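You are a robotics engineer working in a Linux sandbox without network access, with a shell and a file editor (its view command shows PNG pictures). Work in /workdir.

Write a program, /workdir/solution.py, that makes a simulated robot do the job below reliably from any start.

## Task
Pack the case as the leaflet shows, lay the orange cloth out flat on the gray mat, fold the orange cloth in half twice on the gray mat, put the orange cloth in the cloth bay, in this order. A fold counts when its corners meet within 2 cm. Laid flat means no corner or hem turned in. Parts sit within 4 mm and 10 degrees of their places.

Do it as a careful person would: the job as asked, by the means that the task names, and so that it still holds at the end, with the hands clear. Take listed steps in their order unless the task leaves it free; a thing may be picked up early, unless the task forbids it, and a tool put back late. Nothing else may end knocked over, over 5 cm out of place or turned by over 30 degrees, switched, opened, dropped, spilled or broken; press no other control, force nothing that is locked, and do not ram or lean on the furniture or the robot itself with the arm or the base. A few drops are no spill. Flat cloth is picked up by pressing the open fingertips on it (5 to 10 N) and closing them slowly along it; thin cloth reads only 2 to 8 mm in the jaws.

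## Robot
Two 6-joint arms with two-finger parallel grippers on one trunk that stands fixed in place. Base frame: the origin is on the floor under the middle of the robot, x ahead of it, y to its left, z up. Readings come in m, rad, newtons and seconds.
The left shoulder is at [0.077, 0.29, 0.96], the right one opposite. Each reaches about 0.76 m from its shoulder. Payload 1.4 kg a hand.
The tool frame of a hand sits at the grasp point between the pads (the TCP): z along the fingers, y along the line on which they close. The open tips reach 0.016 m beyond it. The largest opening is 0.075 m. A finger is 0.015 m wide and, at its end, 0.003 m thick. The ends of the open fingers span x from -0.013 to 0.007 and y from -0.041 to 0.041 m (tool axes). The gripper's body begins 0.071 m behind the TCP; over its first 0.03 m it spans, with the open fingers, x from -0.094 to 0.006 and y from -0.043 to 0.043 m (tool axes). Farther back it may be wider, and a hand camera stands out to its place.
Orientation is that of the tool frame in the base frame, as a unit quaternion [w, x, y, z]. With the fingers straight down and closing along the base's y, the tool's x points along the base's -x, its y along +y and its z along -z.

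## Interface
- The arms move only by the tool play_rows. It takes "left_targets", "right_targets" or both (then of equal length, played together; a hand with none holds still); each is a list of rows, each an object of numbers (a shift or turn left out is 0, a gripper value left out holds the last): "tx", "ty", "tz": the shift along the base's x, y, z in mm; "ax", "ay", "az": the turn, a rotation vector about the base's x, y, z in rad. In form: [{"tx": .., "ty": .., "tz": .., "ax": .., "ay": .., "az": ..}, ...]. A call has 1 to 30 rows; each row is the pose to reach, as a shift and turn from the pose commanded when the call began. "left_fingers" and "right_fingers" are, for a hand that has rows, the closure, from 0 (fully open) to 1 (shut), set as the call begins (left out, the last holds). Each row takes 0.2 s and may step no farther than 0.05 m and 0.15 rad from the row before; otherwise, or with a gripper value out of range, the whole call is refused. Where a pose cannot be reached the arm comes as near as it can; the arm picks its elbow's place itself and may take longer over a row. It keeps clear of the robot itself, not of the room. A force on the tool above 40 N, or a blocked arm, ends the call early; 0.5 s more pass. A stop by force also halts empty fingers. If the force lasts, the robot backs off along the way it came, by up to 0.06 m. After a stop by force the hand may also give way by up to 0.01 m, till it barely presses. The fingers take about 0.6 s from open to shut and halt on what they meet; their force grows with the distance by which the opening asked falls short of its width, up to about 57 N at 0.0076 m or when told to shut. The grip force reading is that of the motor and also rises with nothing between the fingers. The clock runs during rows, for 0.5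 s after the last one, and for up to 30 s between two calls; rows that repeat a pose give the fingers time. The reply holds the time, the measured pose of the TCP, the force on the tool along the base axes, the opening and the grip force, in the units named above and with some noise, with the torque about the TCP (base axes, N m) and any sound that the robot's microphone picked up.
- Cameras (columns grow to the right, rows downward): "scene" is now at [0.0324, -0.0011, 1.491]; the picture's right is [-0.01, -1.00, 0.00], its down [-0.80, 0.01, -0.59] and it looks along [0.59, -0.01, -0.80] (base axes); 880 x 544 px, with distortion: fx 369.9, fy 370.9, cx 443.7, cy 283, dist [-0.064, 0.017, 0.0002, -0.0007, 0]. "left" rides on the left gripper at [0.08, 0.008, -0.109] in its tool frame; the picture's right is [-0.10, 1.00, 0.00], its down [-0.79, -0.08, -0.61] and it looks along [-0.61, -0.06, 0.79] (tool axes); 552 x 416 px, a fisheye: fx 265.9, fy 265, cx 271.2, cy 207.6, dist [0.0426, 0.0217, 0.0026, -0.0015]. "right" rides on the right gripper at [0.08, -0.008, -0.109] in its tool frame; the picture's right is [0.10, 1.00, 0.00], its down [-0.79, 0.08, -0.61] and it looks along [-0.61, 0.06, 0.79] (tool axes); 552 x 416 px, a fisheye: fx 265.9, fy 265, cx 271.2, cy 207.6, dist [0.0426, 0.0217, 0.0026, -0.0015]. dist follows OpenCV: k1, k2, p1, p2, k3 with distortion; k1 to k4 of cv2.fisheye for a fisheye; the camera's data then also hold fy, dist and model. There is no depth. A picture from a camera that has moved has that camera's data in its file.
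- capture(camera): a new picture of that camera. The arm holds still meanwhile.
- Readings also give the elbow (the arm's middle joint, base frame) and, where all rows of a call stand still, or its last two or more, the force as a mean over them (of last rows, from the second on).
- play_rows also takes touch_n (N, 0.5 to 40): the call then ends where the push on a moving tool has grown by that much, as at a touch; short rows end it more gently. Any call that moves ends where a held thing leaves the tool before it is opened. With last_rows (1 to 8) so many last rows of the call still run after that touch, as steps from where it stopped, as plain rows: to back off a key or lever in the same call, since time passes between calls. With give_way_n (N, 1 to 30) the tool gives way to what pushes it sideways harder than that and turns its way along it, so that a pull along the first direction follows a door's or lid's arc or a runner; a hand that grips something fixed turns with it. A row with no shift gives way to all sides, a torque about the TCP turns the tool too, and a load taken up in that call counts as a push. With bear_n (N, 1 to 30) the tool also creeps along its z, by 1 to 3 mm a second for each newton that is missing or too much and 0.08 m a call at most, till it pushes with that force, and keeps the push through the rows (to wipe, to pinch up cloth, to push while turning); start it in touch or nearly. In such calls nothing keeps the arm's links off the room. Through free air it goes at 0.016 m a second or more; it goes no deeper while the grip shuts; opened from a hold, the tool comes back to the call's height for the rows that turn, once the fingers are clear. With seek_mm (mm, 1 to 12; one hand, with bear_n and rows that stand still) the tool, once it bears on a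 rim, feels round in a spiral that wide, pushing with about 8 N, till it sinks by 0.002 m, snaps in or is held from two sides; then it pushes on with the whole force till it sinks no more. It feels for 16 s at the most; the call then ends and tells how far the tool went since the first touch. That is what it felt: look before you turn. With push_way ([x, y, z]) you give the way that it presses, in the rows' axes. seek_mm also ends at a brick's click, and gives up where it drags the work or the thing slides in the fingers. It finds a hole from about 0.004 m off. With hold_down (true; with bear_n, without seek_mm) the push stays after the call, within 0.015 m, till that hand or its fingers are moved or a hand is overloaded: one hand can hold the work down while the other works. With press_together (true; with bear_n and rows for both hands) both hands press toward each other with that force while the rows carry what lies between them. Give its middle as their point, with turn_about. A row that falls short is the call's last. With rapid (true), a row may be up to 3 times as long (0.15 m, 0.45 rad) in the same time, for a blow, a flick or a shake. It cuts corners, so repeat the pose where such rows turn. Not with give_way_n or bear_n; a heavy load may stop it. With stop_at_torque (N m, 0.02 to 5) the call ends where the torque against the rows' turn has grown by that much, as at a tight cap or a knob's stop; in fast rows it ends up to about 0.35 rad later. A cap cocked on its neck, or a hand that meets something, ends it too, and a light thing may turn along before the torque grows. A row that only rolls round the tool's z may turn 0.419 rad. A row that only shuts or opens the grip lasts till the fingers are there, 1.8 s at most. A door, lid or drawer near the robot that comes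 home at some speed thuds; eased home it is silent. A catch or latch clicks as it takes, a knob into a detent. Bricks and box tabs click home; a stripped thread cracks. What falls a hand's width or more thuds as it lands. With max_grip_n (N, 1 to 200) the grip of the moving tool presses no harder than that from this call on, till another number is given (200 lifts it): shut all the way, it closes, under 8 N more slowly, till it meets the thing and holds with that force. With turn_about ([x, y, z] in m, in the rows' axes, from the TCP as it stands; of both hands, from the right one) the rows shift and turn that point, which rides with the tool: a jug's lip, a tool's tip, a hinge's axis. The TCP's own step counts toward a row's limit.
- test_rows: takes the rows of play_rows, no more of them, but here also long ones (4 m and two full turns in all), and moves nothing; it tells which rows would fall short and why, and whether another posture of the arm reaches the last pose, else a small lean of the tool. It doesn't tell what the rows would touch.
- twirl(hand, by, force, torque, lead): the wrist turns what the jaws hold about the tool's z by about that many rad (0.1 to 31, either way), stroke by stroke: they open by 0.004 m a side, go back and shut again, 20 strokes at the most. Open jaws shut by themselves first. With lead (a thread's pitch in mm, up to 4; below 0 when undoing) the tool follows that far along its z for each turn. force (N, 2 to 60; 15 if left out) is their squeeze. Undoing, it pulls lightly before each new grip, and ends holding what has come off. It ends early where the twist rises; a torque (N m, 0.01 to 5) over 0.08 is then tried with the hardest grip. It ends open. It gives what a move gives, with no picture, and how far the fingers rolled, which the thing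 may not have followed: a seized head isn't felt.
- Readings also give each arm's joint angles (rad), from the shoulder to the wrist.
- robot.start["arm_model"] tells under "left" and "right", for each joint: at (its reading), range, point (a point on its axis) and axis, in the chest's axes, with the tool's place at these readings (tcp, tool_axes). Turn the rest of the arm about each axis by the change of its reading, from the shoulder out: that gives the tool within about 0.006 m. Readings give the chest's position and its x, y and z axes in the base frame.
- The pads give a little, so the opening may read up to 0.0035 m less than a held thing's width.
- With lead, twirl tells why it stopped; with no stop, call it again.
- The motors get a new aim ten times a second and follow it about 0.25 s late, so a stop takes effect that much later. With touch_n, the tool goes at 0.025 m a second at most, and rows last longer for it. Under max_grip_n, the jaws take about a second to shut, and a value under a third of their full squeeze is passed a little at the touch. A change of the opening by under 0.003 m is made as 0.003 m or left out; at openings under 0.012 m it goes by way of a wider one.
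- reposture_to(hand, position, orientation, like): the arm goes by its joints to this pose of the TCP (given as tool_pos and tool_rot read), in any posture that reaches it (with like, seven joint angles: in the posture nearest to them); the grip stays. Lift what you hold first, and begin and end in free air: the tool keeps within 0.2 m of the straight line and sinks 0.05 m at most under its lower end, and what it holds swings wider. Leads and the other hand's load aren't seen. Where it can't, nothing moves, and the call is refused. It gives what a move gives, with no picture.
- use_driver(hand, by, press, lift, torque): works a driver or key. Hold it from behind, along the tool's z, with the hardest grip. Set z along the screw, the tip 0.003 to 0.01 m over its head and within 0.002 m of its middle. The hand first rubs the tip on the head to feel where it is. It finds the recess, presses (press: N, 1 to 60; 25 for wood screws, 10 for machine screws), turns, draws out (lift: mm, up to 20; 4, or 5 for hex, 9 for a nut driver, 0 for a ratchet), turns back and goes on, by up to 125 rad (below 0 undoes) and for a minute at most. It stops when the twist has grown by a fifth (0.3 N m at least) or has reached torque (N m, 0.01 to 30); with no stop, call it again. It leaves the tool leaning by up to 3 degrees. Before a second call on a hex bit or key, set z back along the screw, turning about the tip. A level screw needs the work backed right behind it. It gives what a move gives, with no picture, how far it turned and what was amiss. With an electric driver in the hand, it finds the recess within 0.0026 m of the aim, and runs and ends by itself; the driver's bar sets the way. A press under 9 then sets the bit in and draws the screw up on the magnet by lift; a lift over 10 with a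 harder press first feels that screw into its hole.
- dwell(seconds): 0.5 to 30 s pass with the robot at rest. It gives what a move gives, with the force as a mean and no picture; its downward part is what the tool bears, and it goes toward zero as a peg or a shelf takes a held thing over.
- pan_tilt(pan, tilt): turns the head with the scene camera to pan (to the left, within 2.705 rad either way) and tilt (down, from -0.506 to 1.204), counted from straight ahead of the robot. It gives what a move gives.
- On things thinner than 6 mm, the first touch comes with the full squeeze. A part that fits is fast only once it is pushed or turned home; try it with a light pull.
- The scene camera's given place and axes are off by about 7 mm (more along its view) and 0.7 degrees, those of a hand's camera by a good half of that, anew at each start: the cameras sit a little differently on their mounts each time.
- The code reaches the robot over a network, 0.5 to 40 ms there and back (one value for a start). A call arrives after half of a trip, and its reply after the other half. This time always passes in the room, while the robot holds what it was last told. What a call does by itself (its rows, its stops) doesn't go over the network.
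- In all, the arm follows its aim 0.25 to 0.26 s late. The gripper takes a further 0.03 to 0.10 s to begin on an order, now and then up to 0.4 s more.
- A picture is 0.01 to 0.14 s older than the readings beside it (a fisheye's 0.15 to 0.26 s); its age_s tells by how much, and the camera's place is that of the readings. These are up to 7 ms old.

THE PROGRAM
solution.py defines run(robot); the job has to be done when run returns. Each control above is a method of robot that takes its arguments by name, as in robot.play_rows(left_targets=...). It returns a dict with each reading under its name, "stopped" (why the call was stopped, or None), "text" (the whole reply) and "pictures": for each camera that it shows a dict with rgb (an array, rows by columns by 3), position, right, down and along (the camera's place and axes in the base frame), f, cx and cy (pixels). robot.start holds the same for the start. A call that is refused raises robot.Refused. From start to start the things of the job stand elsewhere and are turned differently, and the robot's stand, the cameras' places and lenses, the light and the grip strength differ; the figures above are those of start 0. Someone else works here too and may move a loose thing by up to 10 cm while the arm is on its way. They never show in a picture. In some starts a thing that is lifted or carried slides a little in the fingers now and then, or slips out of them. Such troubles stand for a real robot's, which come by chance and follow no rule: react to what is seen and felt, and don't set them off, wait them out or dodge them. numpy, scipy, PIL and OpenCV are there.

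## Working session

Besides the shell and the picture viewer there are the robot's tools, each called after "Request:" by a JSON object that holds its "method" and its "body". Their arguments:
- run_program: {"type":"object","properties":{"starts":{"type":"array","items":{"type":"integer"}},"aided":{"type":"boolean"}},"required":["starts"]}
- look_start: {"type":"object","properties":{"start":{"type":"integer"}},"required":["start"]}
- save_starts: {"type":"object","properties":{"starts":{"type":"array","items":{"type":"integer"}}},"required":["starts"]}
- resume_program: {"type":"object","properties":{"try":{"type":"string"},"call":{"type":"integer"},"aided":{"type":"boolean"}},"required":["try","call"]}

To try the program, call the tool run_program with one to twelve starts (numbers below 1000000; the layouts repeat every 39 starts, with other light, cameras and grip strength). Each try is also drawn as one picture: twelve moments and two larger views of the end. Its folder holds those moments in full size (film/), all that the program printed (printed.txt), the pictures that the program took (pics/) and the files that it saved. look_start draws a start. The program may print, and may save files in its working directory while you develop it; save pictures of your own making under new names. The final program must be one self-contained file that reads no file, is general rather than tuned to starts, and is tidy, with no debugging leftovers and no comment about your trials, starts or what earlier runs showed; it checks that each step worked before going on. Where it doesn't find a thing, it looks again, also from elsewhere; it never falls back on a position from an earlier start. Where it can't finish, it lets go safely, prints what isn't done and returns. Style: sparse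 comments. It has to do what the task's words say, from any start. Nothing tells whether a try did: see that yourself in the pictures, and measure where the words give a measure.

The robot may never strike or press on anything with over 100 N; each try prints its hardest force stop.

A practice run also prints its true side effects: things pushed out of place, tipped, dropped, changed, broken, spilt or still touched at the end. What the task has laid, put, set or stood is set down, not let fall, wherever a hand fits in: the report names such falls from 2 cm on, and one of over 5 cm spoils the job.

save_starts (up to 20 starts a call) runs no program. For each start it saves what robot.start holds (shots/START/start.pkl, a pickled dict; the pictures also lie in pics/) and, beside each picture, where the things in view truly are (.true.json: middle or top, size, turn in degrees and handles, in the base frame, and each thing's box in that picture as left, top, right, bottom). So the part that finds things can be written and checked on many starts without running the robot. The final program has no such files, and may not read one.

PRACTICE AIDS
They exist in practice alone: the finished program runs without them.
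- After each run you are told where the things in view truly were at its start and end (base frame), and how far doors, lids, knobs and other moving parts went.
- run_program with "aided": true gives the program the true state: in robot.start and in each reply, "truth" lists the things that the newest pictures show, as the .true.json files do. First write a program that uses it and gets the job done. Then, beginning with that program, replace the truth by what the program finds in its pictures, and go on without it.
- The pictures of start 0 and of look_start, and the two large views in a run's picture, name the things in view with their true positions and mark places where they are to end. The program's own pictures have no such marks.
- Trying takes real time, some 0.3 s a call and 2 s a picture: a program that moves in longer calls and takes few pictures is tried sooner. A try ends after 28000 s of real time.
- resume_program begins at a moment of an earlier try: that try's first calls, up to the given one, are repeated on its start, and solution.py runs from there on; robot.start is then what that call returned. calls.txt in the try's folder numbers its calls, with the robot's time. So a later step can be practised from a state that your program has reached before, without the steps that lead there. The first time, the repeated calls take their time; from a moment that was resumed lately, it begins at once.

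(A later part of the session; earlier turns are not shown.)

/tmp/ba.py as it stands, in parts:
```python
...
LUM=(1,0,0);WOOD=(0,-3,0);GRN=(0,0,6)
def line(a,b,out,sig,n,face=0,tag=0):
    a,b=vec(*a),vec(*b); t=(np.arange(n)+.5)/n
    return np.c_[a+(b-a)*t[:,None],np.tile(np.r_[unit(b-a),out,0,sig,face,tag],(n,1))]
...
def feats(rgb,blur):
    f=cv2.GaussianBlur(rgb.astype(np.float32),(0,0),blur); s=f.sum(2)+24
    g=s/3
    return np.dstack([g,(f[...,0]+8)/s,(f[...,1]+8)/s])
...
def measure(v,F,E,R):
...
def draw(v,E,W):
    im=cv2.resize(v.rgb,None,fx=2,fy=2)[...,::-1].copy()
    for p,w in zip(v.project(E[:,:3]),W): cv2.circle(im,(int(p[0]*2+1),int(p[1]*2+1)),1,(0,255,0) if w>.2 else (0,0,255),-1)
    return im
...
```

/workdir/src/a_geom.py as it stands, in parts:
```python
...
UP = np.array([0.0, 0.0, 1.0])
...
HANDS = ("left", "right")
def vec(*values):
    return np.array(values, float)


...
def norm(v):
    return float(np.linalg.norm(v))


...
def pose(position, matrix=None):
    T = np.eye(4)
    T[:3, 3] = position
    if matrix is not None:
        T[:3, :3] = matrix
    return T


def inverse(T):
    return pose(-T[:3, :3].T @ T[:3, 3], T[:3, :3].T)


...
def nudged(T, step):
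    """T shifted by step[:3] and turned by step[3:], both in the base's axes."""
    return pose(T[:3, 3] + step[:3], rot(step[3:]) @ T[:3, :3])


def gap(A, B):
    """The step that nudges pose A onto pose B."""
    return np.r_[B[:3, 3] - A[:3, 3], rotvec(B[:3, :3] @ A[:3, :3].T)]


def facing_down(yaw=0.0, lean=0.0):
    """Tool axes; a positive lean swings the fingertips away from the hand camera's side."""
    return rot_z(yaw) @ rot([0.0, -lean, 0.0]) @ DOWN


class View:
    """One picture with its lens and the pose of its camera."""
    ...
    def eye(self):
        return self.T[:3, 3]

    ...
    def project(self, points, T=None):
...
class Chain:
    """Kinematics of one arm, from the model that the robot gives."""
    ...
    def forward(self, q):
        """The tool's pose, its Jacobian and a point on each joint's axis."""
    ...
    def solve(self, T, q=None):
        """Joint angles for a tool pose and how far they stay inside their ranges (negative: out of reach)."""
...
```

View /workdir/v/a.png

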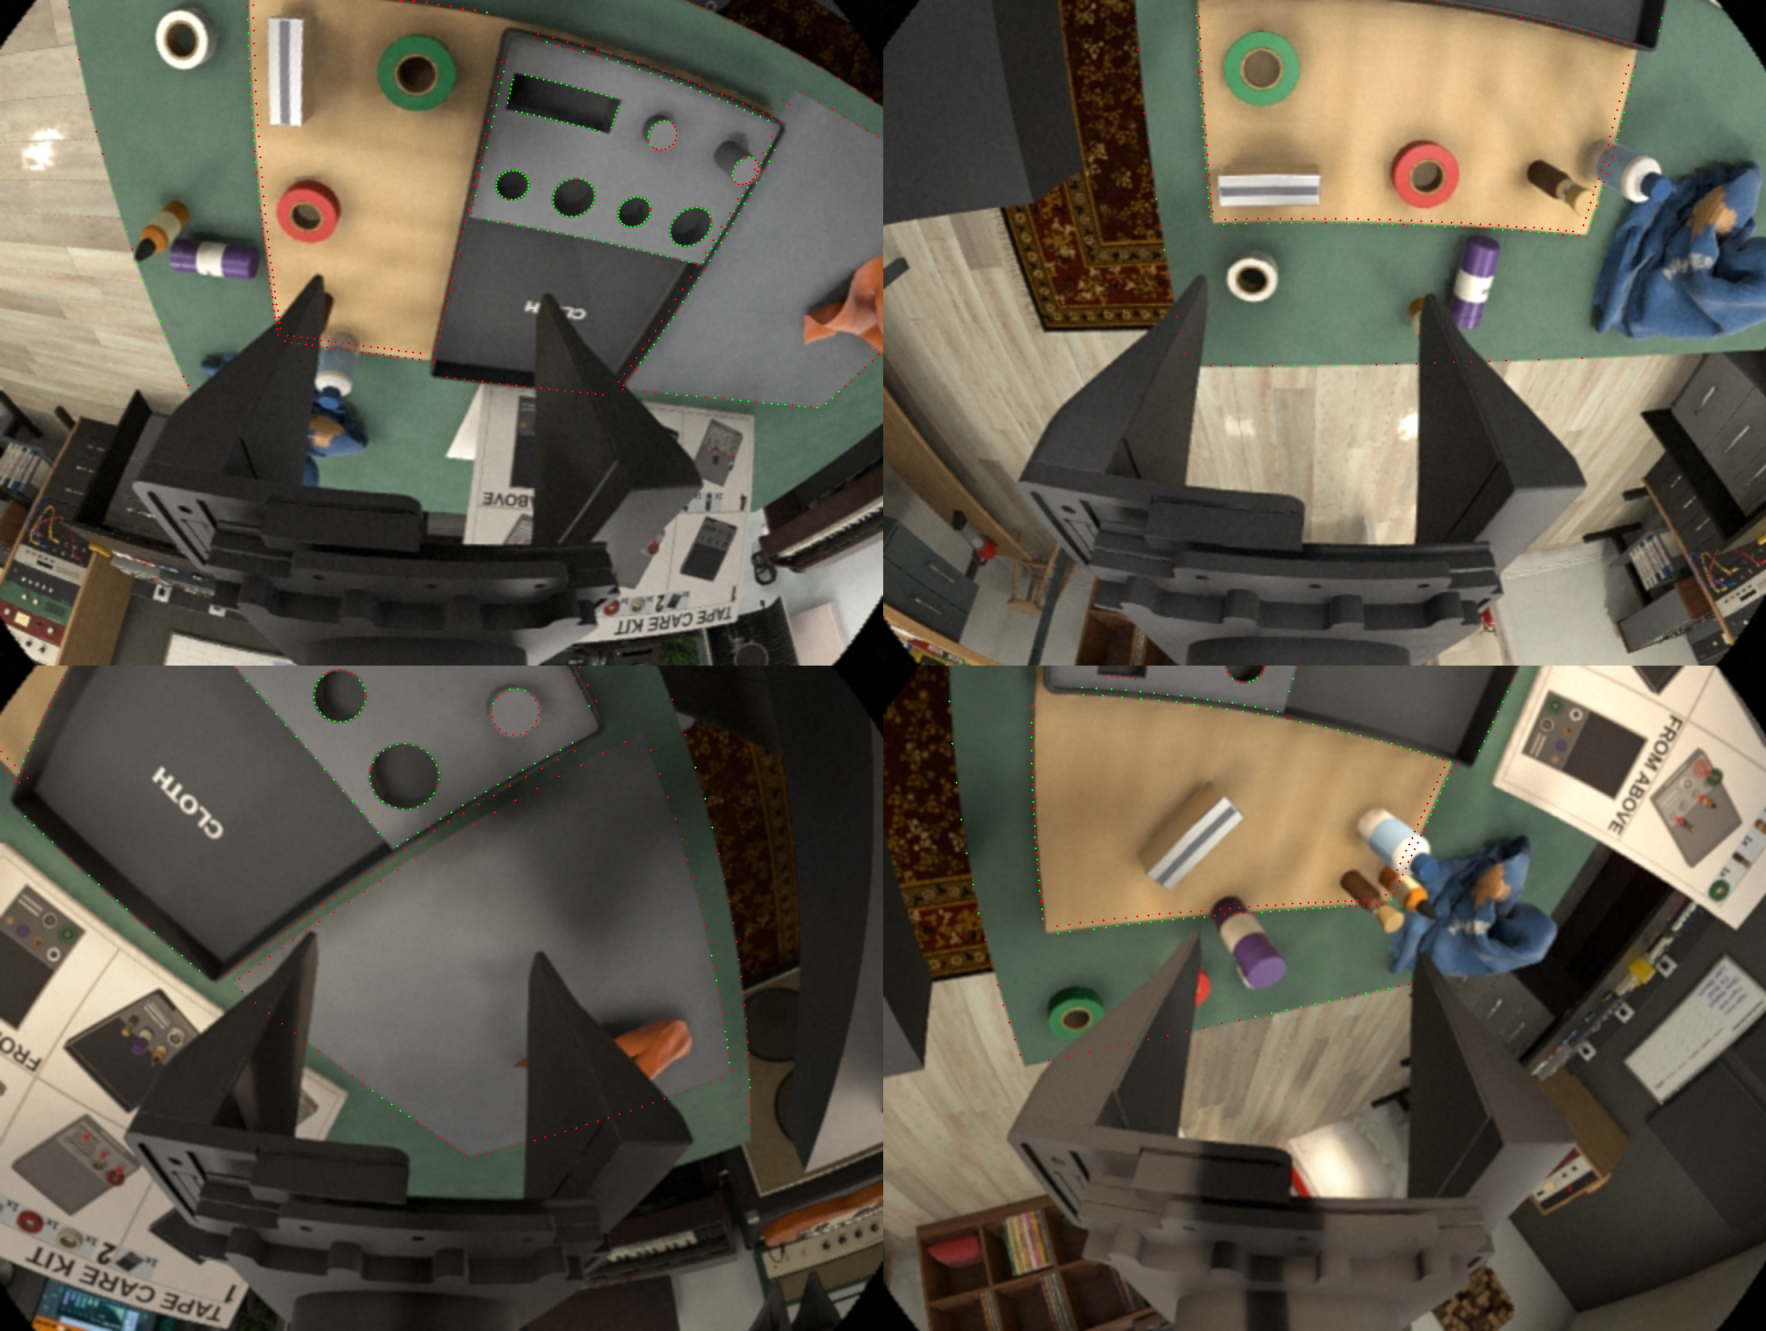

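```bash
cd /workdir; cat > /tmp/arm.py <<'E'
import sys; sys.path.insert(0,'/workdir/src')
from a_geom import *
import pickle, glob
np.set_printoptions(precision=1,suppress=True,linewidth=200)
P=pickle.load(open('/tmp/poses.pkl','rb'))
def rd(r,h):
    w,x,y,z=r[h+'_tool_rot']
    return pose(r[h+'_tool_pos'],Rotation.from_quat([x,y,z,w]).as_matrix())
for f in sorted(set(p['f'] for p in P)):
    s=pickle.load(open(f,'rb'))['start']
    for h in ('right',):
        ch=Chain(s['arm_model'][h],pose(s['chest position']))
        D=[p for p in P if p['f']==f and p['cam']==h]
        X=np.mean([gap(np.eye(4),inverse(rd(p['r'],h))@p['told']) for p in D],0); X=nudged(np.eye(4),X)
        print(f,X[:3,3]*1000)
        rows=[];prev=None
        for p in D:
            q=np.array(p['r'][h+'_joint angles'])[ch.used]
            T,J,pts=ch.forward(q)
            Tt=p['told']@inverse(X); Tr=p['T']@inverse(X)
            e=gap(Tt,Tr); dq=np.linalg.solve(J,e)
            qc=ch.solve(p['cmd'][h],q)[0]
            if p['w']>100:
                rows.append((q,J,e,Tt,np.sign(q-prev) if prev is not None else 0*q,pts))
                if f.endswith('start1/log.pkl'): print(e*1000,dq*1000,q*100,(qc-q)*1000)
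            prev=q
        def fit(kind):
            A=[];b=[]
            for q,J,e,T,sg,pts in rows:
                R=T[:3,:3]; cols=[J,np.block([[R,0*R],[0*R,R]])]
                if 'g' in kind:
                    com=T[:3,3]+R@vec(-0.035,0,-0.09)
                    tau=np.array([J[3:,i]@np.cross(com-pts[i],-UP)+ (0.8*J[3:,i]@np.cross(pts[3]-pts[i],-UP) if i<3 else 0)+(0.8*J[3:,i]@np.cross(pts[2]-pts[i],-UP) if i<2 else 0) for i in range(6)])
                    cols.append(J*tau/0.3)
                if 't' in kind: cols.append(J*np.tanh(tau/0.01))
                if 's' in kind: cols.append(J*sg)
                if 'b' in kind: cols.append(np.block([[np.eye(3),-np.cross(np.eye(3),T[:3,3]-ch.points[0])],[0*R,np.eye(3)]]))
                if 'q' in kind: cols.append(J*(q-ch.home))
                w=np.r_[1,1,1,.15,.15,.15]
                A.append(np.hstack(cols)*w[:,None]);b.append(e*w)
            A=np.vstack(A);b=np.concatenate(b)
            x=np.linalg.solve(A.T@A+np.eye(A.shape[1])*(0.0005/0.02)**2,A.T@b)
            r=(b-A@x).reshape(-1,6)/w
            print(kind.ljust(5),'rms',r.std(0)*1000,'x',x*1000)
        for k in ('','g','gt','gs','gb','gq'): fit(k)
E
python3 /tmp/arm.py
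```

```text
runs/004_start1/log.pkl [  80.    -8.  -110.4]
[-1.   5.6 -9.3 43.5 31.1  9.8] [ -1.7  29.2 -16.5  28.8 -35.6  -1.4] [ -26.9   27.8  175.4   81.9  161.1 -133.3] [ 10.5  14.1 -16.8  -5.1  -4.7  -5.2]
[ 3.5  0.3 -3.4 38.1 57.5  2.5] [-12.2  76.1 -89.8  74.2 -33.3 -14. ] [ -8.7  49.2 142.2 120.6 157.8  48. ] [ 2.8  6.7  4.6  6.7 -7.3  7.6]
[ 1.5  7.7 -7.1 36.2 40.7 12.7] [ 12.3  46.5 -17.9  18.5 -26.9   4.7] [-20.1  -4.7 199.8 100.2 158.8 -24.8] [ -8.8 -10.9  11.2 -11.   -7.3 -11.8]
[  0.1  -1.2 -11.8   7.8  57.1  12.4] [-16.4  51.4 -27.3  28.1 -32.2 -17.6] [ 27.2  13.6 198.4  62.3 160.9 -74.5] [ 6.3  5.2 -7.  -3.1  1.5 -7.6]
[ -0.5   1.6 -10.    7.2  53.3  19.3] [ -6.3  48.3 -27.   27.9 -27.4 -17.6] [ 25.   15.7 193.2  71.9 160.4 -64.1] [ -6.7   8.1 -12.9  11.   -5.1  10.7]
[ 1.1  6.  -5.9 37.1 37.6  6.9] [  2.2  43.6 -28.   25.2 -33.5  -4.4] [ -9.1  22.7 184.  106.6 157.3 -61.1] [ -2.6  12.8 -14.4   7.2  -2.    7.9]
[ 4.2  7.2 -4.3 44.5 31.1  3.8] [  9.9  50.2 -29.5  22.3 -33.8   2.2] [-30.   19.2 181.3 125.1 158.1  31.2] [ -6.1 -12.1   8.7   8.2  -4.    8.2]
[  0.8   6.2 -13.3  37.9  39.4  14.7] [  3.2  45.7  -6.5   6.7 -31.9   1.8] [ -19.   -11.5  222.    61.1  164.8 -111.9] [  2.  -13.   10.2 -11.   -7.3 -10.9]
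[ 3.6  6.8 -9.9 33.9 43.8 11. ] [ 23.9  68.3 -16.5  -0.   -7.2  18.1] [-39.3 -36.  247.3  56.4 147.8 103. ] [ 8.4 -5.4  6.1 -8.2 -2.3 -5.4]
[ 0.  -1.2 -7.8 33.1 56.4  9.4] [-19.2  56.4 -42.6  43.9 -37.6 -20.3] [ -2.4  21.8 175.6  92.9 154.5 134.6] [  7.1  19.3 -16.2   6.6  -2.9  11.6]
[-2.1 -1.8 -8.8 19.9 59.2  0.9] [-18.4  44.2 -35.3  42.5 -35.8 -19.1] [  28.4   47.3  159.5  106.8  156.6 -147. ] [  6.3 -19.3  13.8  -9.9   7.2  -5.4]
[ 0.2  1.8 -6.3 21.8 53.8  8.9] [ -7.6  54.2 -47.   42.9 -30.  -15.2] [ 14.5  43.3 161.1 105.4 156.6 -14.3] [ -2.6 -17.2   7.6  -6.1   5.8   7.5]
[  1.    7.6 -10.4  39.   43.2  13.8] [  6.8  47.3 -29.   31.4 -31.2   0.9] [-18.5  23.4 187.8  77.8 160.7 -97.6] [ -9.2 -12.2  12.6 -13.   -5.6 -14.8]
[ 3.6  7.7 -4.3 45.7 30.   5.3] [  7.9  53.3 -64.1  55.  -32.4   1.7] [-35.8  66.8 119.6 130.4 157.6 -29.3] [ -3.6  14.6 -12.3   9.8  -6.4   9.1]
[ 2.3  7.1 -4.9 44.5 40.1  2.5] [ 11.7  54.5 -30.8  30.3 -25.5   9.6] [-39.4   3.8 209.1  99.3 156.2 138.9] [  8.4 -10.    9.7  -7.2   4.2  15. ]
[ 0.7  1.2 -8.  17.7 50.2  5.5] [ -8.6  59.3 -28.1  17.9 -23.6  -8.6] [  6.1   0.5 217.3  71.7 155.9  37.4] [  5.5  -1.9   3.   -2.6  -4.5 -11.9]
[ -0.1  -1.2 -10.4   0.8  54.3  12. ] [-14.1  47.7 -22.8  25.7 -26.6 -17.5] [ 32.6   7.9 194.4  73.7 160.  -54.8] [ 3.4  6.1 -5.7  3.9  1.2 -9.1]
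[ 2.2  7.7 -8.9 36.9 39.2 21.3] [ 15.1  58.2 -23.   14.3 -21.6   2.6] [-35.6 -14.8 238.9  49.2 149.9 134. ] [ -0.  -13.2  14.5  -8.2  -4.3  14.9]
[-0.5  3.5 -8.8 37.1 47.5  5.8] [ -7.5  45.3 -26.9  30.1 -37.4  -7.3] [ -3.   20.4 178.2  99.3 157.8 -89. ] [ 8.6  3.7 -9.3  9.1 10.4 -4.1]
[  0.2   1.9 -10.4  28.5  52.4  10. ] [-11.1  53.7 -32.5  29.1 -36.1 -11.6] [  5.9  16.6 203.   66.7 159.5 -86.7] [  6.5 -14.8  14.3 -10.9   9.3  -9. ]
[  2.4   8.2 -10.1  34.4  48.7  22. ] [ 16.4  57.9 -36.8  36.6 -16.    0.5] [-36.1   6.8 211.2  56.9 150.8 143.1] [ -6.7 -11.6   8.9  -9.6   4.4   9.5]
[  4.6   8.7 -12.   42.9  38.3  15.8] [ 19.3  62.1 -25.1  15.4 -21.3  15. ] [-37.7  -9.8 238.4  37.9 163.5 -78. ] [-2.3 -9.6  8.4 -9.3  1.3 -9.2]
[ 0.1 -0.4 -8.7 20.4 53.8  9.9] [-14.9  50.6 -36.4  36.1 -33.1 -16.7] [ 13.6  24.8 182.6  80.3 159.3 -50.6] [  6.   11.3 -17.8  15.4  -5.2   7.7]
      rms [1.6 3.5 2.7 4.5 4.6 3.5] x [ -5.3  39.7 -31.6  39.3 -33.3  -2.9  -0.3   0.3   3.5   3.4  -0.1  -6.5]
g     rms [1.2 3.6 0.9 5.2 8.7 3.6] x [ -5.3  76.3 -70.6  36.8 -32.7  -3.5   0.    0.7   2.2   1.7  -1.7  -6.    0.  -15.3  23.3   2.2 -23.9  11.5]
gt    rms [1.  3.6 1.  5.1 8.8 3.8] x [ -5.2  40.1 -36.9  39.8 -32.6  -3.7  -0.7   0.7   2.    1.2  -6.5  -6.1   0.  -16.3  24.8 -27.3   2.4   0.5   0.   40.1 -36.9   3.   -7.3  10.4]
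gs    rms [1.2 2.5 0.9 4.9 8.1 5.1] x [ -4.8  73.7 -70.4  36.5 -32.5  -3.9  -0.1   0.6   2.3   1.6  -1.   -5.1   0.  -14.3  23.4   7.5 -24.6   5.8  -7.7   0.5   1.9   2.4  -2.1  -0.1]
gb    rms [0.6 1.2 0.7 3.5 3.5 3.9] x [ -4.7 -23.3  26.2  50.8 -39.3  -7.9  -1.8   0.9   2.7   5.2  -4.   -8.2   0.    4.6  -6.4  37.8  -9.2  10.9  15.9   0.   -5.4  -4.9  -2.8  -8.5]
gq    rms [1.  1.5 0.9 4.7 7.8 8.9] x [ 19.5  58.8 -69.7  52.2 -31.   -4.8  -1.5   1.4   3.6   0.4  -3.   -6.5   0.   -8.4  19.9  33.8  -8.1   4.8 -40.4   0.1  13.4  21.6   3.4   2.4]
runs/004_start30/log.pkl [  80.    -7.6 -110.2]
      rms [1.7 3.4 2.9 4.  3.1 2.6] x [  12.4  -56.9   89.5 -106.7   -7.6  -20.    -4.     1.2   -5.5   -0.2  -10.3  -18. ]
g     rms [1.4 3.6 0.7 4.  5.7 2.6] x [  11.8 -119.    92.3  -82.9   -7.9  -20.1   -4.1    1.5    2.5   -0.9   -8.   -18.6    0.    24.5  -12.    76.3   -0.4   -4. ]
gt    rms [1.5 3.6 0.7 3.9 5.7 2.9] x [ 11.8 -60.4  48.1 -81.1  -7.7 -19.9  -4.3   1.6   3.   -1.2  -8.8 -18.5   0.   24.9 -15.1  62.8   7.6  -0.4   0.  -60.4  48.1   2.7  -1.8 -11.1]
gs    rms [1.5 3.2 0.7 4.2 5.6 5.7] x [  10.5 -117.7   98.2  -82.3   -7.4  -20.1   -3.7    1.2    2.6   -0.2   -7.3  -18.4    0.    23.9  -16.3   68.1   -9.6   -3.8    4.5   -0.3   -1.9   -2.5   -2.6   -2.2]
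gb    rms [0.6 0.8 0.4 3.  2.3 2.5] x [  0.9 -24.6   5.7 -75.9 -11.3 -24.7  -3.3   2.3   1.3   1.   -8.2 -24.1   0.    6.1   4.1  28.3  -1.3  -0.5 -15.   -0.    0.    0.6  -2.1   0.6]
gq    rms [ 0.8  1.1  0.6  3.7  5.4 10.7] x [-19.9 -71.5  51.1 -75.9 -10.9 -20.   -3.3   1.9   6.3   0.7  -7.9 -19.5   0.   -3.9   7.    6.5   0.6  -4.7  35.   57.2  -9.2 -44.   -4.5  -3.2]
runs/004_start6/log.pkl [  80.    -7.9 -110. ]
      rms [0.8 1.2 0.9 6.8 4.8 3.7] x [ -6.2  -6.6  19.5 -24.3 -31.  -24.5   2.8   3.8  -1.6  -1.6  -6.  -26.7]
g     rms [0.6 1.2 0.7 6.6 3.6 3.7] x [ -6.5 -26.1  13.   -8.8 -32.  -24.6   2.7   3.8   3.2   0.3  -5.6 -27.    0.    6.2  -2.9  60.2  -6.4  -1.2]
gt    rms [0.6 1.2 0.7 6.7 3.3 3.7] x [ -6.6 -13.2   7.5  -7.5 -31.9 -24.5   2.5   3.9   3.5   0.   -6.4 -27.1   0.    6.3  -4.6  41.7  -7.3  -0.1   0.  -13.2   7.5   2.7  -0.9  -1.3]
gs    rms [0.6 0.8 0.7 6.3 3.8 1.5] x [ -7.2 -24.8  15.2  -9.2 -31.8 -24.8   2.7   4.    3.1   0.2  -5.3 -26.9   0.    5.6  -4.1  54.8  -1.1  -5.2  -3.1   0.3  -0.1  -0.5  -1.   -0.6]
gb    rms [0.5 0.8 0.6 4.6 4.  3.6] x [ -5.  -19.   21.  -12.4 -33.8 -27.    2.6   3.8   3.3   0.5  -6.1 -27.5   0.    8.1  -1.4  56.5   5.6   1.2   2.7   0.6   0.6  -2.3 -17.2  -4.6]
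gq    rms [0.5 0.8 0.7 6.5 3.6 3.6] x [ -0.5 -11.2   2.5 -13.8 -32.3 -24.9   2.5   3.8   3.5   0.6  -5.9 -27.1   0.   -3.1   4.8  28.3   6.   -3.2  -8.7  15.8  -5.2 -15.8  13.2   0.2]
```

```bash
cd /workdir
cat > /tmp/exp.py <<'E'
import pickle
def rd(r,h):
    w,x,y,z=r[h+'_tool_rot']
    return pose(r[h+'_tool_pos'],Rotation.from_quat([x,y,z,w]).as_matrix())
def run(robot):
    s=robot.start
    ch={h:Chain(s['arm_model'][h],pose(s['chest position'])) for h in HANDS}
    cmd={h:ch[h].tool.copy() for h in HANDS}
    last={'r':s}
    log=[];fr=[]
    def move(h,T,hold=0,n=None,**kw):
        g=gap(cmd[h],T); n=n or int(max(2,np.ceil(max(norm(g[:3])/0.035,norm(g[3:])/0.12))))
        while n>0:
            k=min(n,28); g=gap(cmd[h],T)
            rows=[dict(zip(('tx','ty','tz','ax','ay','az'),map(float,g*min(i+1,k)/n*[1e3,1e3,1e3,1,1,1]))) for i in range(k+hold)]
            r=robot.play_rows(**{h+'_targets':rows},**kw); cmd[h]=nudged(cmd[h],g*k/n); n-=k
            if r['stopped']: print('STOP',r['stopped'])
        last['r']=r
        return r
    def cap(c):
        p=robot.capture(camera=c)['pictures'][c]
        log.append(dict(cam=c,pic=p,cmd={h:cmd[h].copy() for h in HANDS},r={k:v for k,v in last['r'].items() if k not in('pictures','text','truth')}))
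    park={'left':pose([0.35,0.5,0.9],facing_down(0.8)),'right':pose([0.2,-0.68,0.95],facing_down(-1.3))}
    for h in HANDS:
        move(h,park[h])
        for c in (0,.3,.6,.85,1):
            move(h,park[h],hold=3,**{h+'_fingers':c}); cap(h)
    h='right'
    move(h,pose([0.3,-0.25,0.9],facing_down(0.)))
    q0=ch[h].solve(cmd[h])[0]
    a=[2,4,6,8,10,12,14,16,18,20,22,24,20,16,12,8,4,0,-2,-4,-6,-8,-10,-12,-14,-16,-18,-20,-21,-22,-23,0,10,20,30,40,10,0,-10,-20,20,25,-10,-15]
    for x in a:
        q=q0+x*0.0015*vec(1,1,-1,1,1,1)
        r=move(h,ch[h].forward(q)[0],n=1); 
        fr.append((q-q0,np.array(r[h+'_joint angles'])[ch[h].used]-q0,ch[h].solve(rd(r,h),q)[0]-q0))
    r=robot.dwell(seconds=2); fr.append((q-q0,np.array(r[h+'_joint angles'])[ch[h].used]-q0,ch[h].solve(rd(r,h),q)[0]-q0))
    pickle.dump(dict(start=s,log=log,fr=fr),open('log.pkl','wb'))
E
cat src/a_geom.py /tmp/exp.py > solution.py
```

```text
(no output)
```

Request:
{"method": "run_program", "body": {"starts": [5]}}

```text
start 5: the program ran to its end; ended at 61 s after 68 calls; force stops 0; side effects: none; picture: runs/005_start5/film.png
truly, at the start (base frame, m): splicing block middle [0.297, -0.424, 0.764], turned -122.0 degrees; leader roll middle [0.59, -0.581, 0.748], turned -115.0 degrees; leader roll middle [0.375, -0.556, 0.748], turned 123.0 degrees; splicing roll middle [0.364, -0.395, 0.757], turned 157.0 degrees; head brush middle [0.59, -0.471, 0.784], turned -99.0 degrees; oil bottle middle [0.426, -0.437, 0.786], turned -115.0 degrees; head cleaner bottle middle [0.569, -0.403, 0.787], turned -25.0 degrees; swab tube middle [0.465, -0.574, 0.779], turned 88.0 degrees; orange cloth middle [0.483, 0.159, 0.753], its own corners [[0.488, 0.264, 0.741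], [0.492, 0.185, 0.74], [0.518, 0.064, 0.741], [0.391, 0.153, 0.74]], 28% lying open; gray mat top [0.445, 0.09, 0.74], turned -90.0 degrees; cloth bay top [0.508, -0.232, 0.753], turned -90.0 degrees; case board middle [0.445, -0.31, 0.744], turned -90.0 degrees; tape care case middle [0.445, -0.232, 0.774], turned -90.0 degrees
truly, at the end (base frame, m): splicing block middle [0.297, -0.424, 0.764], turned -122.0 degrees; leader roll middle [0.59, -0.581, 0.748], turned -115.0 degrees; leader roll middle [0.375, -0.556, 0.748], turned 123.0 degrees; splicing roll middle [0.364, -0.395, 0.757], turned 157.0 degrees; head brush middle [0.59, -0.471, 0.784], turned -99.0 degrees; oil bottle middle [0.426, -0.437, 0.786], turned -115.0 degrees; head cleaner bottle middle [0.569, -0.403, 0.787], turned -25.0 degrees; swab tube middle [0.465, -0.574, 0.779], turned 88.0 degrees; orange cloth middle [0.483, 0.159, 0.753], its own corners [[0.488, 0.264, 0.741], [0.492, 0.185, 0.74], [0.518, 0.064, 0.741], [0.391, 0.153, 0.74]], 28% lying open; gray mat top [0.445, 0.09, 0.74], turned -90.0 degrees; cloth bay top [0.508, -0.232, 0.753], turned -90.0 degrees; tape care case middle [0.445, -0.232, 0.774], turned -90.0 degrees; case board middle [0.445, -0.31, 0.744], turned -90.0 degrees
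```

```bash
cd /workdir; python3 -c "
import pickle,glob,numpy as np,cv2
np.set_printoptions(precision=0,suppress=True,linewidth=200)
d=pickle.load(open(sorted(glob.glob('runs/*/log.pkl'))[-1],'rb'))
for c,q,q2 in d['fr']: print(round(c[0]*1000,1),q*1000*[1,1,-1,1,1,1])
print([(e['r'][e['cam']+'_gripper_width'],e['r'][e['cam']+'_gripper_force']) for e in d['log']])
ims=[(255*(e['pic']['rgb'][150:400,80:460,::-1]/255)**.7).astype(np.uint8) for e in d['log']]
cv2.imwrite('v/a.png',cv2.resize(np.vstack([np.hstack([ims[5],ims[7]]),np.hstack([ims[0],ims[4]])]),None,fx=2,fy=2,interpolation=cv2.INTER_CUBIC))
"
```

```text
3.0 [ -2.  -7. -11.   1.  -9.  -0.]
6.0 [ 7. -0. -3.  6.  2.  7.]
9.0 [ 7. -0. -3.  5.  2.  7.]
12.0 [ 7. -0. -3.  5.  2.  7.]
15.0 [13.  4.  3. 10. 12. 12.]
18.0 [13.  7.  6. 10. 12. 13.]
21.0 [15. 14. 11. 15. 10. 12.]
24.0 [22. 20. 15. 15. 21. 19.]
27.0 [24. 20. 17. 19. 21. 19.]
30.0 [24. 20. 17. 19. 21. 19.]
33.0 [29. 30. 25. 26. 28. 22.]
36.0 [29. 30. 25. 26. 28. 22.]
30.0 [27. 28. 25. 26. 26. 22.]
24.0 [27. 30. 25. 26. 26. 22.]
18.0 [24. 27. 25. 22. 24. 22.]
12.0 [19. 20. 17. 19. 16. 15.]
6.0 [10. 16. 11. 13.  9. 10.]
0.0 [ 5.  6. -1.  1.  3.  7.]
-3.0 [ 5.  6. -1.  1.  3.  7.]
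-6.0 [ 1.  4. -1. -1.  3.  7.]
-9.0 [-7. -0. -4. -4. -5.  1.]
-12.0 [-6. -0. -4. -4. -5. -2.]
-15.0 [-7. -0. -4. -4. -5. -2.]
-18.0 [-14.  -8. -11. -15. -11.  -7.]
-21.0 [-14.  -8. -11. -15. -11.  -7.]
-24.0 [-16. -12. -13. -16. -19. -18.]
-27.0 [-20. -10. -17. -18. -19. -18.]
-30.0 [-27. -14. -18. -22. -28. -23.]
-31.5 [-27. -14. -18. -20. -26. -23.]
-33.0 [-28. -22. -24. -27. -26. -25.]
-34.5 [-30. -24. -25. -29. -26. -25.]
0.0 [ -6. -10. -11.  -2.  -7.  -7.]
15.0 [12.  7.  4. 10.  9.  7.]
30.0 [26. 20. 15. 19. 22. 26.]
45.0 [41. 37. 32. 36. 42. 41.]
60.0 [54. 51. 50. 53. 50. 52.]
15.0 [24. 27. 17. 15. 19. 22.]
0.0 [ 7. 13.  8.  1.  7.  8.]
-15.0 [ -7.  -7. -11. -11.  -7.  -2.]
-30.0 [-21. -17. -20. -23. -21. -21.]
30.0 [29. 18. 22. 27. 28. 26.]
37.5 [36. 28. 29. 34. 35. 29.]
-15.0 [-11.  -1.  -8. -13. -12. -13.]
-22.5 [-16. -17. -18. -18. -16. -14.]
-22.5 [-16. -17. -20. -18. -18. -14.]
[(0.075, 0.2), (0.0531, 0.0), (0.03, 0.0), (0.0111, 0.1), (0.0, 45.3), (0.075, 0.0), (0.0531, 0.1), (0.03, 0.1), (0.0111, 0.1), (0.0, 45.1)]
```

View /workdir/v/a.png

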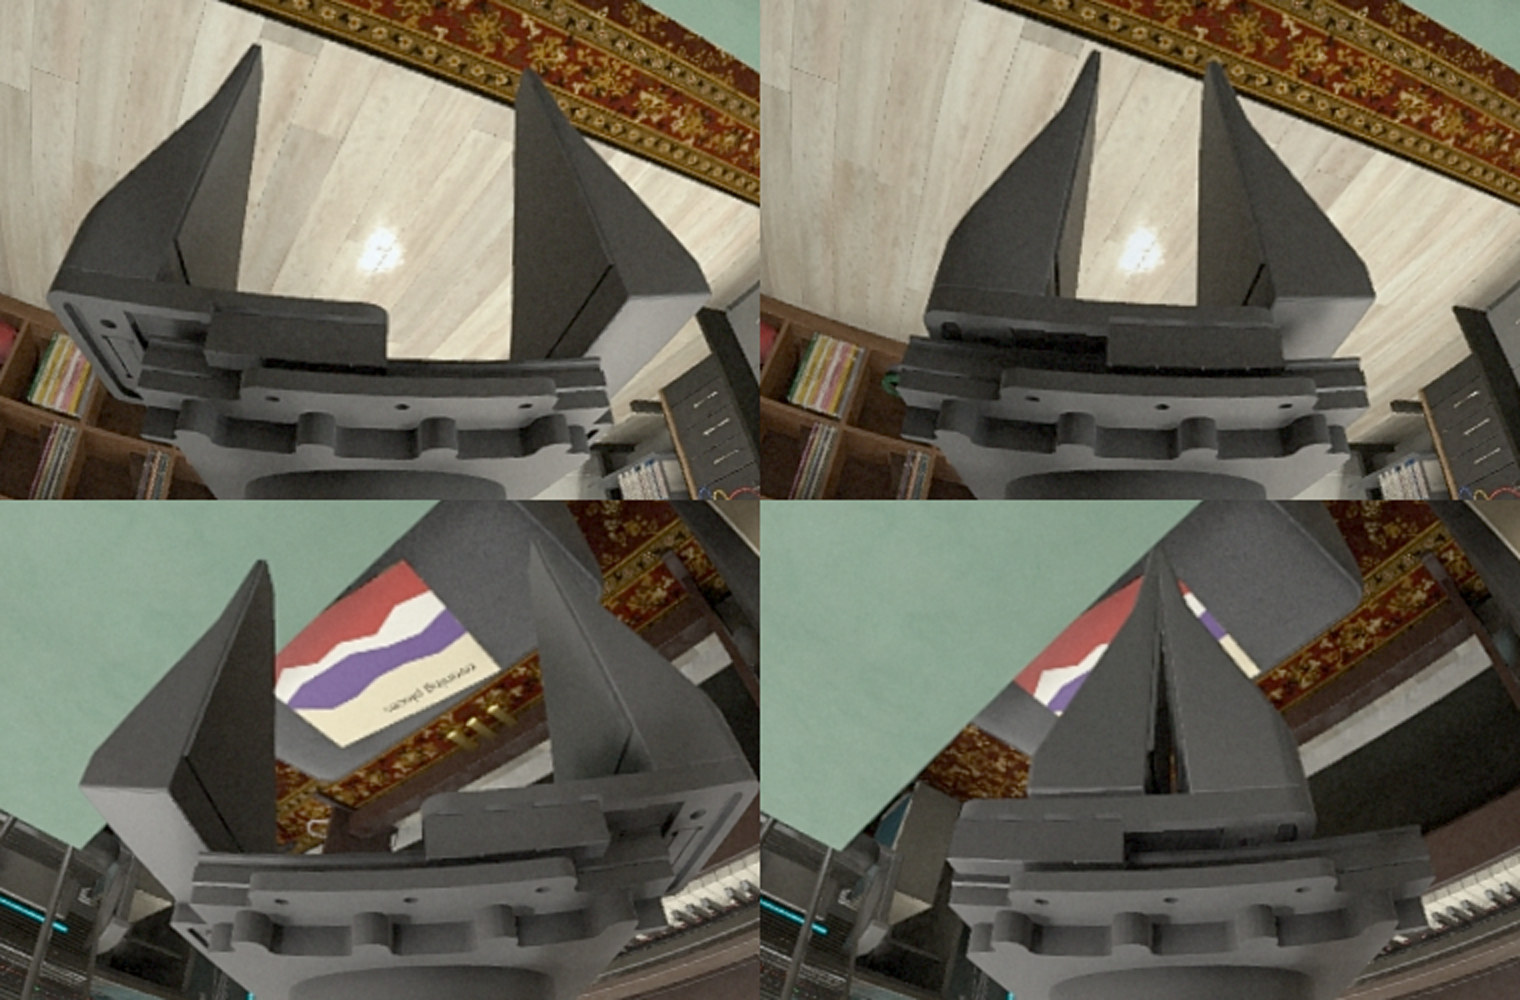

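```bash
cd /workdir; cat > /tmp/fing.py <<'E'
import sys; sys.path.insert(0,'/workdir/src'); sys.path.insert(0,'/tmp')
from ba import *
def rd(r,h):
    w,x,y,z=r[h+'_tool_rot']
    return pose(r[h+'_tool_pos'],Rotation.from_quat([x,y,z,w]).as_matrix())
d=pickle.load(open('runs/005_start5/log.pkl','rb'))
G=[]
for h in HANDS:
    g=[]
    for e in d['log']:
        if e['cam']==h:
            v=View(e['pic']); v.T=inverse(rd(e['r'],h))@v.told; v.w=e['r'][h+'_gripper_width']; v.h=h; g.append(v)
    G.append(g)
for i in range(39):
    s=pickle.load(open(f'shots/{i}/start.pkl','rb'))
    for h in HANDS:
        v=View(s['pictures'][h]); v.T=inverse(rd(s,h))@v.told; v.w=s[h+'_gripper_width']; v.h=h; G.append([v])
NOM={}
for h in HANDS:
    Ts=[g[0].T for g in G if g[0].h==h]; NOM[h]=nudged(Ts[0],np.mean([gap(Ts[0],T) for T in Ts],0)); print(h,NOM[h].round(5).tolist(),np.std([gap(Ts[0],T) for T in Ts],0))
for g in G:
    for v in g: v.T=NOM[v.h].copy()
a,b=G[1][0],G[1][2]
def tri(p,q,s):
    f=lambda X: np.r_[a.project(X*[1,s,1]+[0,s*a.w/2,0])-vec(80+p[0]/2,150+p[1]/2),b.project(X*[1,s,1]+[0,s*b.w/2,0])-vec(80+q[0]/2,150+q[1]/2)]
    return optimize.least_squares(f,np.zeros(3)).x
O=np.array([tri(p,q,-1) for p,q in (((254,46),(333,53)),((216,92),(307,102)),((90,216),(188,243)),((50,292),(167,316)))])
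I=np.array([tri(p,q,1) for p,q in (((522,72),(449,64)),((517,100),(444,92)),((512,300),(438,300)))])
print(O,I)
def edges(X,w):
    O,I=X[:4],X[4:]; E=[]
    for s in (-1,1):
        m=vec(1,s,1); o=vec(0,s*w/2,0)
        for k,n in enumerate((10,22,8)): E.append(line(O[k]*m+o,O[k+1]*m+o,(0,s),LUM,n))
        for k,n in enumerate((4,22)): E.append(line(I[k]*m+o,I[k+1]*m+o,(0,-s),LUM,n))
    return np.vstack(E)
X=np.vstack([O,I]); X0=X.copy()
def meas(v,E,R):
    F=feats(v.rgb,.8); q,n,w=measure(v,F,E,R)
    # only where the background is clearly brighter
    return q,n,w
for rnd in range(7):
    H=np.eye(21)/.004**2; gq=-(X-X0).ravel()/.004**2; stats=[]
    for g in G:
        R=(12,8,5,3,3,2,2)[rnd]
        P=np.diag([1/.0025**2]*3+[1/.005**2]*3)*.3**2
        for it in range(2):
            Ms=[(v,edges(X,v.w))+meas(v,edges(X,v.w),R) for v in g if v.w>.02]
            for it2 in range(3):
                A=P.copy(); bb=P@gap(g[0].T,NOM[g[0].h]); keep=[]
                for v,E,q,n,w in Ms:
                    px=v.project(E[:,:3]); r=np.sum((q-px)*n,1); W=w/(1+(r/(.25*R))**2)**2
                    J=np.stack([np.sum((v.project(E[:,:3],nudged(v.T,e*1e-4))-px)*n,1)/1e-4 for e in np.eye(6)],1)
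                    A+=J.T@(J*W[:,None]); bb+=J.T@(W*r); keep.append((v,px,n,r,W,J))
                T=nudged(g[0].T,np.linalg.solve(A,bb))
                for v in g: v.T=T
        B=np.zeros((6,21))
        for v,px,n,r,W,J in keep:
            Jm=np.stack([np.sum((v.project(edges(X+1e-4*e.reshape(7,3),v.w)[:,:3])-px)*n,1)/1e-4 for e in np.eye(21)],1)
            B+=J.T@(Jm*W[:,None]); H+=Jm.T@(Jm*W[:,None])/.09; gq+=Jm.T@(W*r)/.09; v.W=W
            stats.append((W.sum(),np.sqrt((W*r*r).sum()/W.sum())))
        H-=B.T@np.linalg.solve(A,B)/.09; gq-=B.T@np.linalg.solve(A,bb)/.09
    X+=np.linalg.solve(H,gq).reshape(7,3)
    D=np.array([gap(NOM[g[0].h],g[0].T) for g in G]); print(np.mean(stats,0),D.mean(0)*1000,D.std(0)*1000)
print(X.round(5).tolist()); print([int(s[0]) for s in stats]); print(D[:2]*1000)
ims=[draw(v,edges(X,v.w),v.W)[300:720,160:920] for v in (G[1][0],G[1][2],G[5][0],G[8][0])]
cv2.imwrite('v/a.png',np.vstack([np.hstack(ims[:2]),np.hstack(ims[2:])]))
E
python3 /tmp/fing.py
```

```text
left [[-0.09726, -0.78682, -0.60947, 0.08024], [0.99526, -0.07687, -0.05959, 0.00771], [4e-05, -0.61237, 0.79057, -0.10927], [0.0, 0.0, 0.0, 1.0]] [0.0007 0.0008 0.0002 0.0009 0.001  0.001 ]
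right [[0.0975, -0.78686, -0.60938, 0.08015], [0.99524, 0.07714, 0.05963, -0.00784], [9e-05, -0.61229, 0.79064, -0.11023], [0.0, 0.0, 0.0, 1.0]] [0.0003 0.0002 0.0002 0.0011 0.0013 0.0013]
[[ 0.0025 -0.0009  0.0176]
 [ 0.0039  0.0035 -0.0078]
 [-0.005   0.0238 -0.0447]
 [ 0.0011  0.0212 -0.0665]] [[-0.0005  0.0046  0.0212]
 [-0.0076  0.0039  0.0166]
 [-0.051   0.0062 -0.0257]]
[59.5961  1.1665] [ -1.3532   0.2613 -12.5426  -0.6388  13.84     0.4373] [ 3.5482  3.2591  9.6153 19.7157 21.0739 18.5922]
[66.1506  0.7869] [-1.9248  0.1111 -5.1462 -0.8265 11.2848 -0.0805] [ 3.579   2.7527  7.2285 12.1076 13.941  17.5348]
[58.938   0.5148] [-1.4999 -0.0077 -2.1238  0.3545 11.5892 -1.9269] [ 3.0185  2.1183  6.5086 10.377   9.5581 10.9209]
[56.8568  0.2918] [-0.4812  0.0632 -1.0021 -0.4328  3.2223 -1.0383] [2.9816 2.051  5.9124 8.9081 6.787  7.9254]
[64.9642  0.253 ] [-0.2277  0.1763 -0.4144 -0.5404  0.8902 -0.3795] [2.8563 2.0852 5.5658 7.5352 6.0484 6.9315]
[59.3753  0.1753] [-0.193   0.1262 -0.4148 -1.0536  0.7952 -0.5851] [2.7384 2.0825 5.1789 5.9005 4.4851 4.6877]
[60.3156  0.1712] [-0.1004  0.1356 -0.4578 -1.1121 -0.2145 -0.6632] [2.7822 2.1901 4.8998 4.9537 4.016  4.0353]
[[0.00119, 0.00583, 0.01412], [0.00178, 0.00939, -0.00851], [0.00225, 0.02307, -0.04266], [0.01184, 0.02084, -0.06586], [-0.01159, 0.00203, 0.01973], [-0.00786, 0.0014, 0.02371], [-0.05658, 0.0038, -0.03248]]
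[11, 23, 8, 37, 36, 36, 87, 27, 88, 70, 84, 81, 79, 74, 66, 26, 29, 75, 89, 34, 33, 23, 91, 44, 88, 79, 92, 42, 82, 14, 40, 33, 85, 71, 48, 24, 87, 83, 84, 22, 83, 31, 39, 28, 83, 73, 81, 15, 84, 74, 81, 74, 93, 70, 80, 78, 27, 76, 30, 65, 84, 13, 83, 50, 29, 61, 74, 34, 81, 68, 94, 77, 85, 13, 79, 42, 91, 70, 73, 84, 71, 14, 85, 77]
[[ -0.3749  -2.05     7.2697   1.227    2.6575 -22.1116]
 [ -2.6071  -2.451    4.176   -6.5208  -1.828   -8.406 ]]
```

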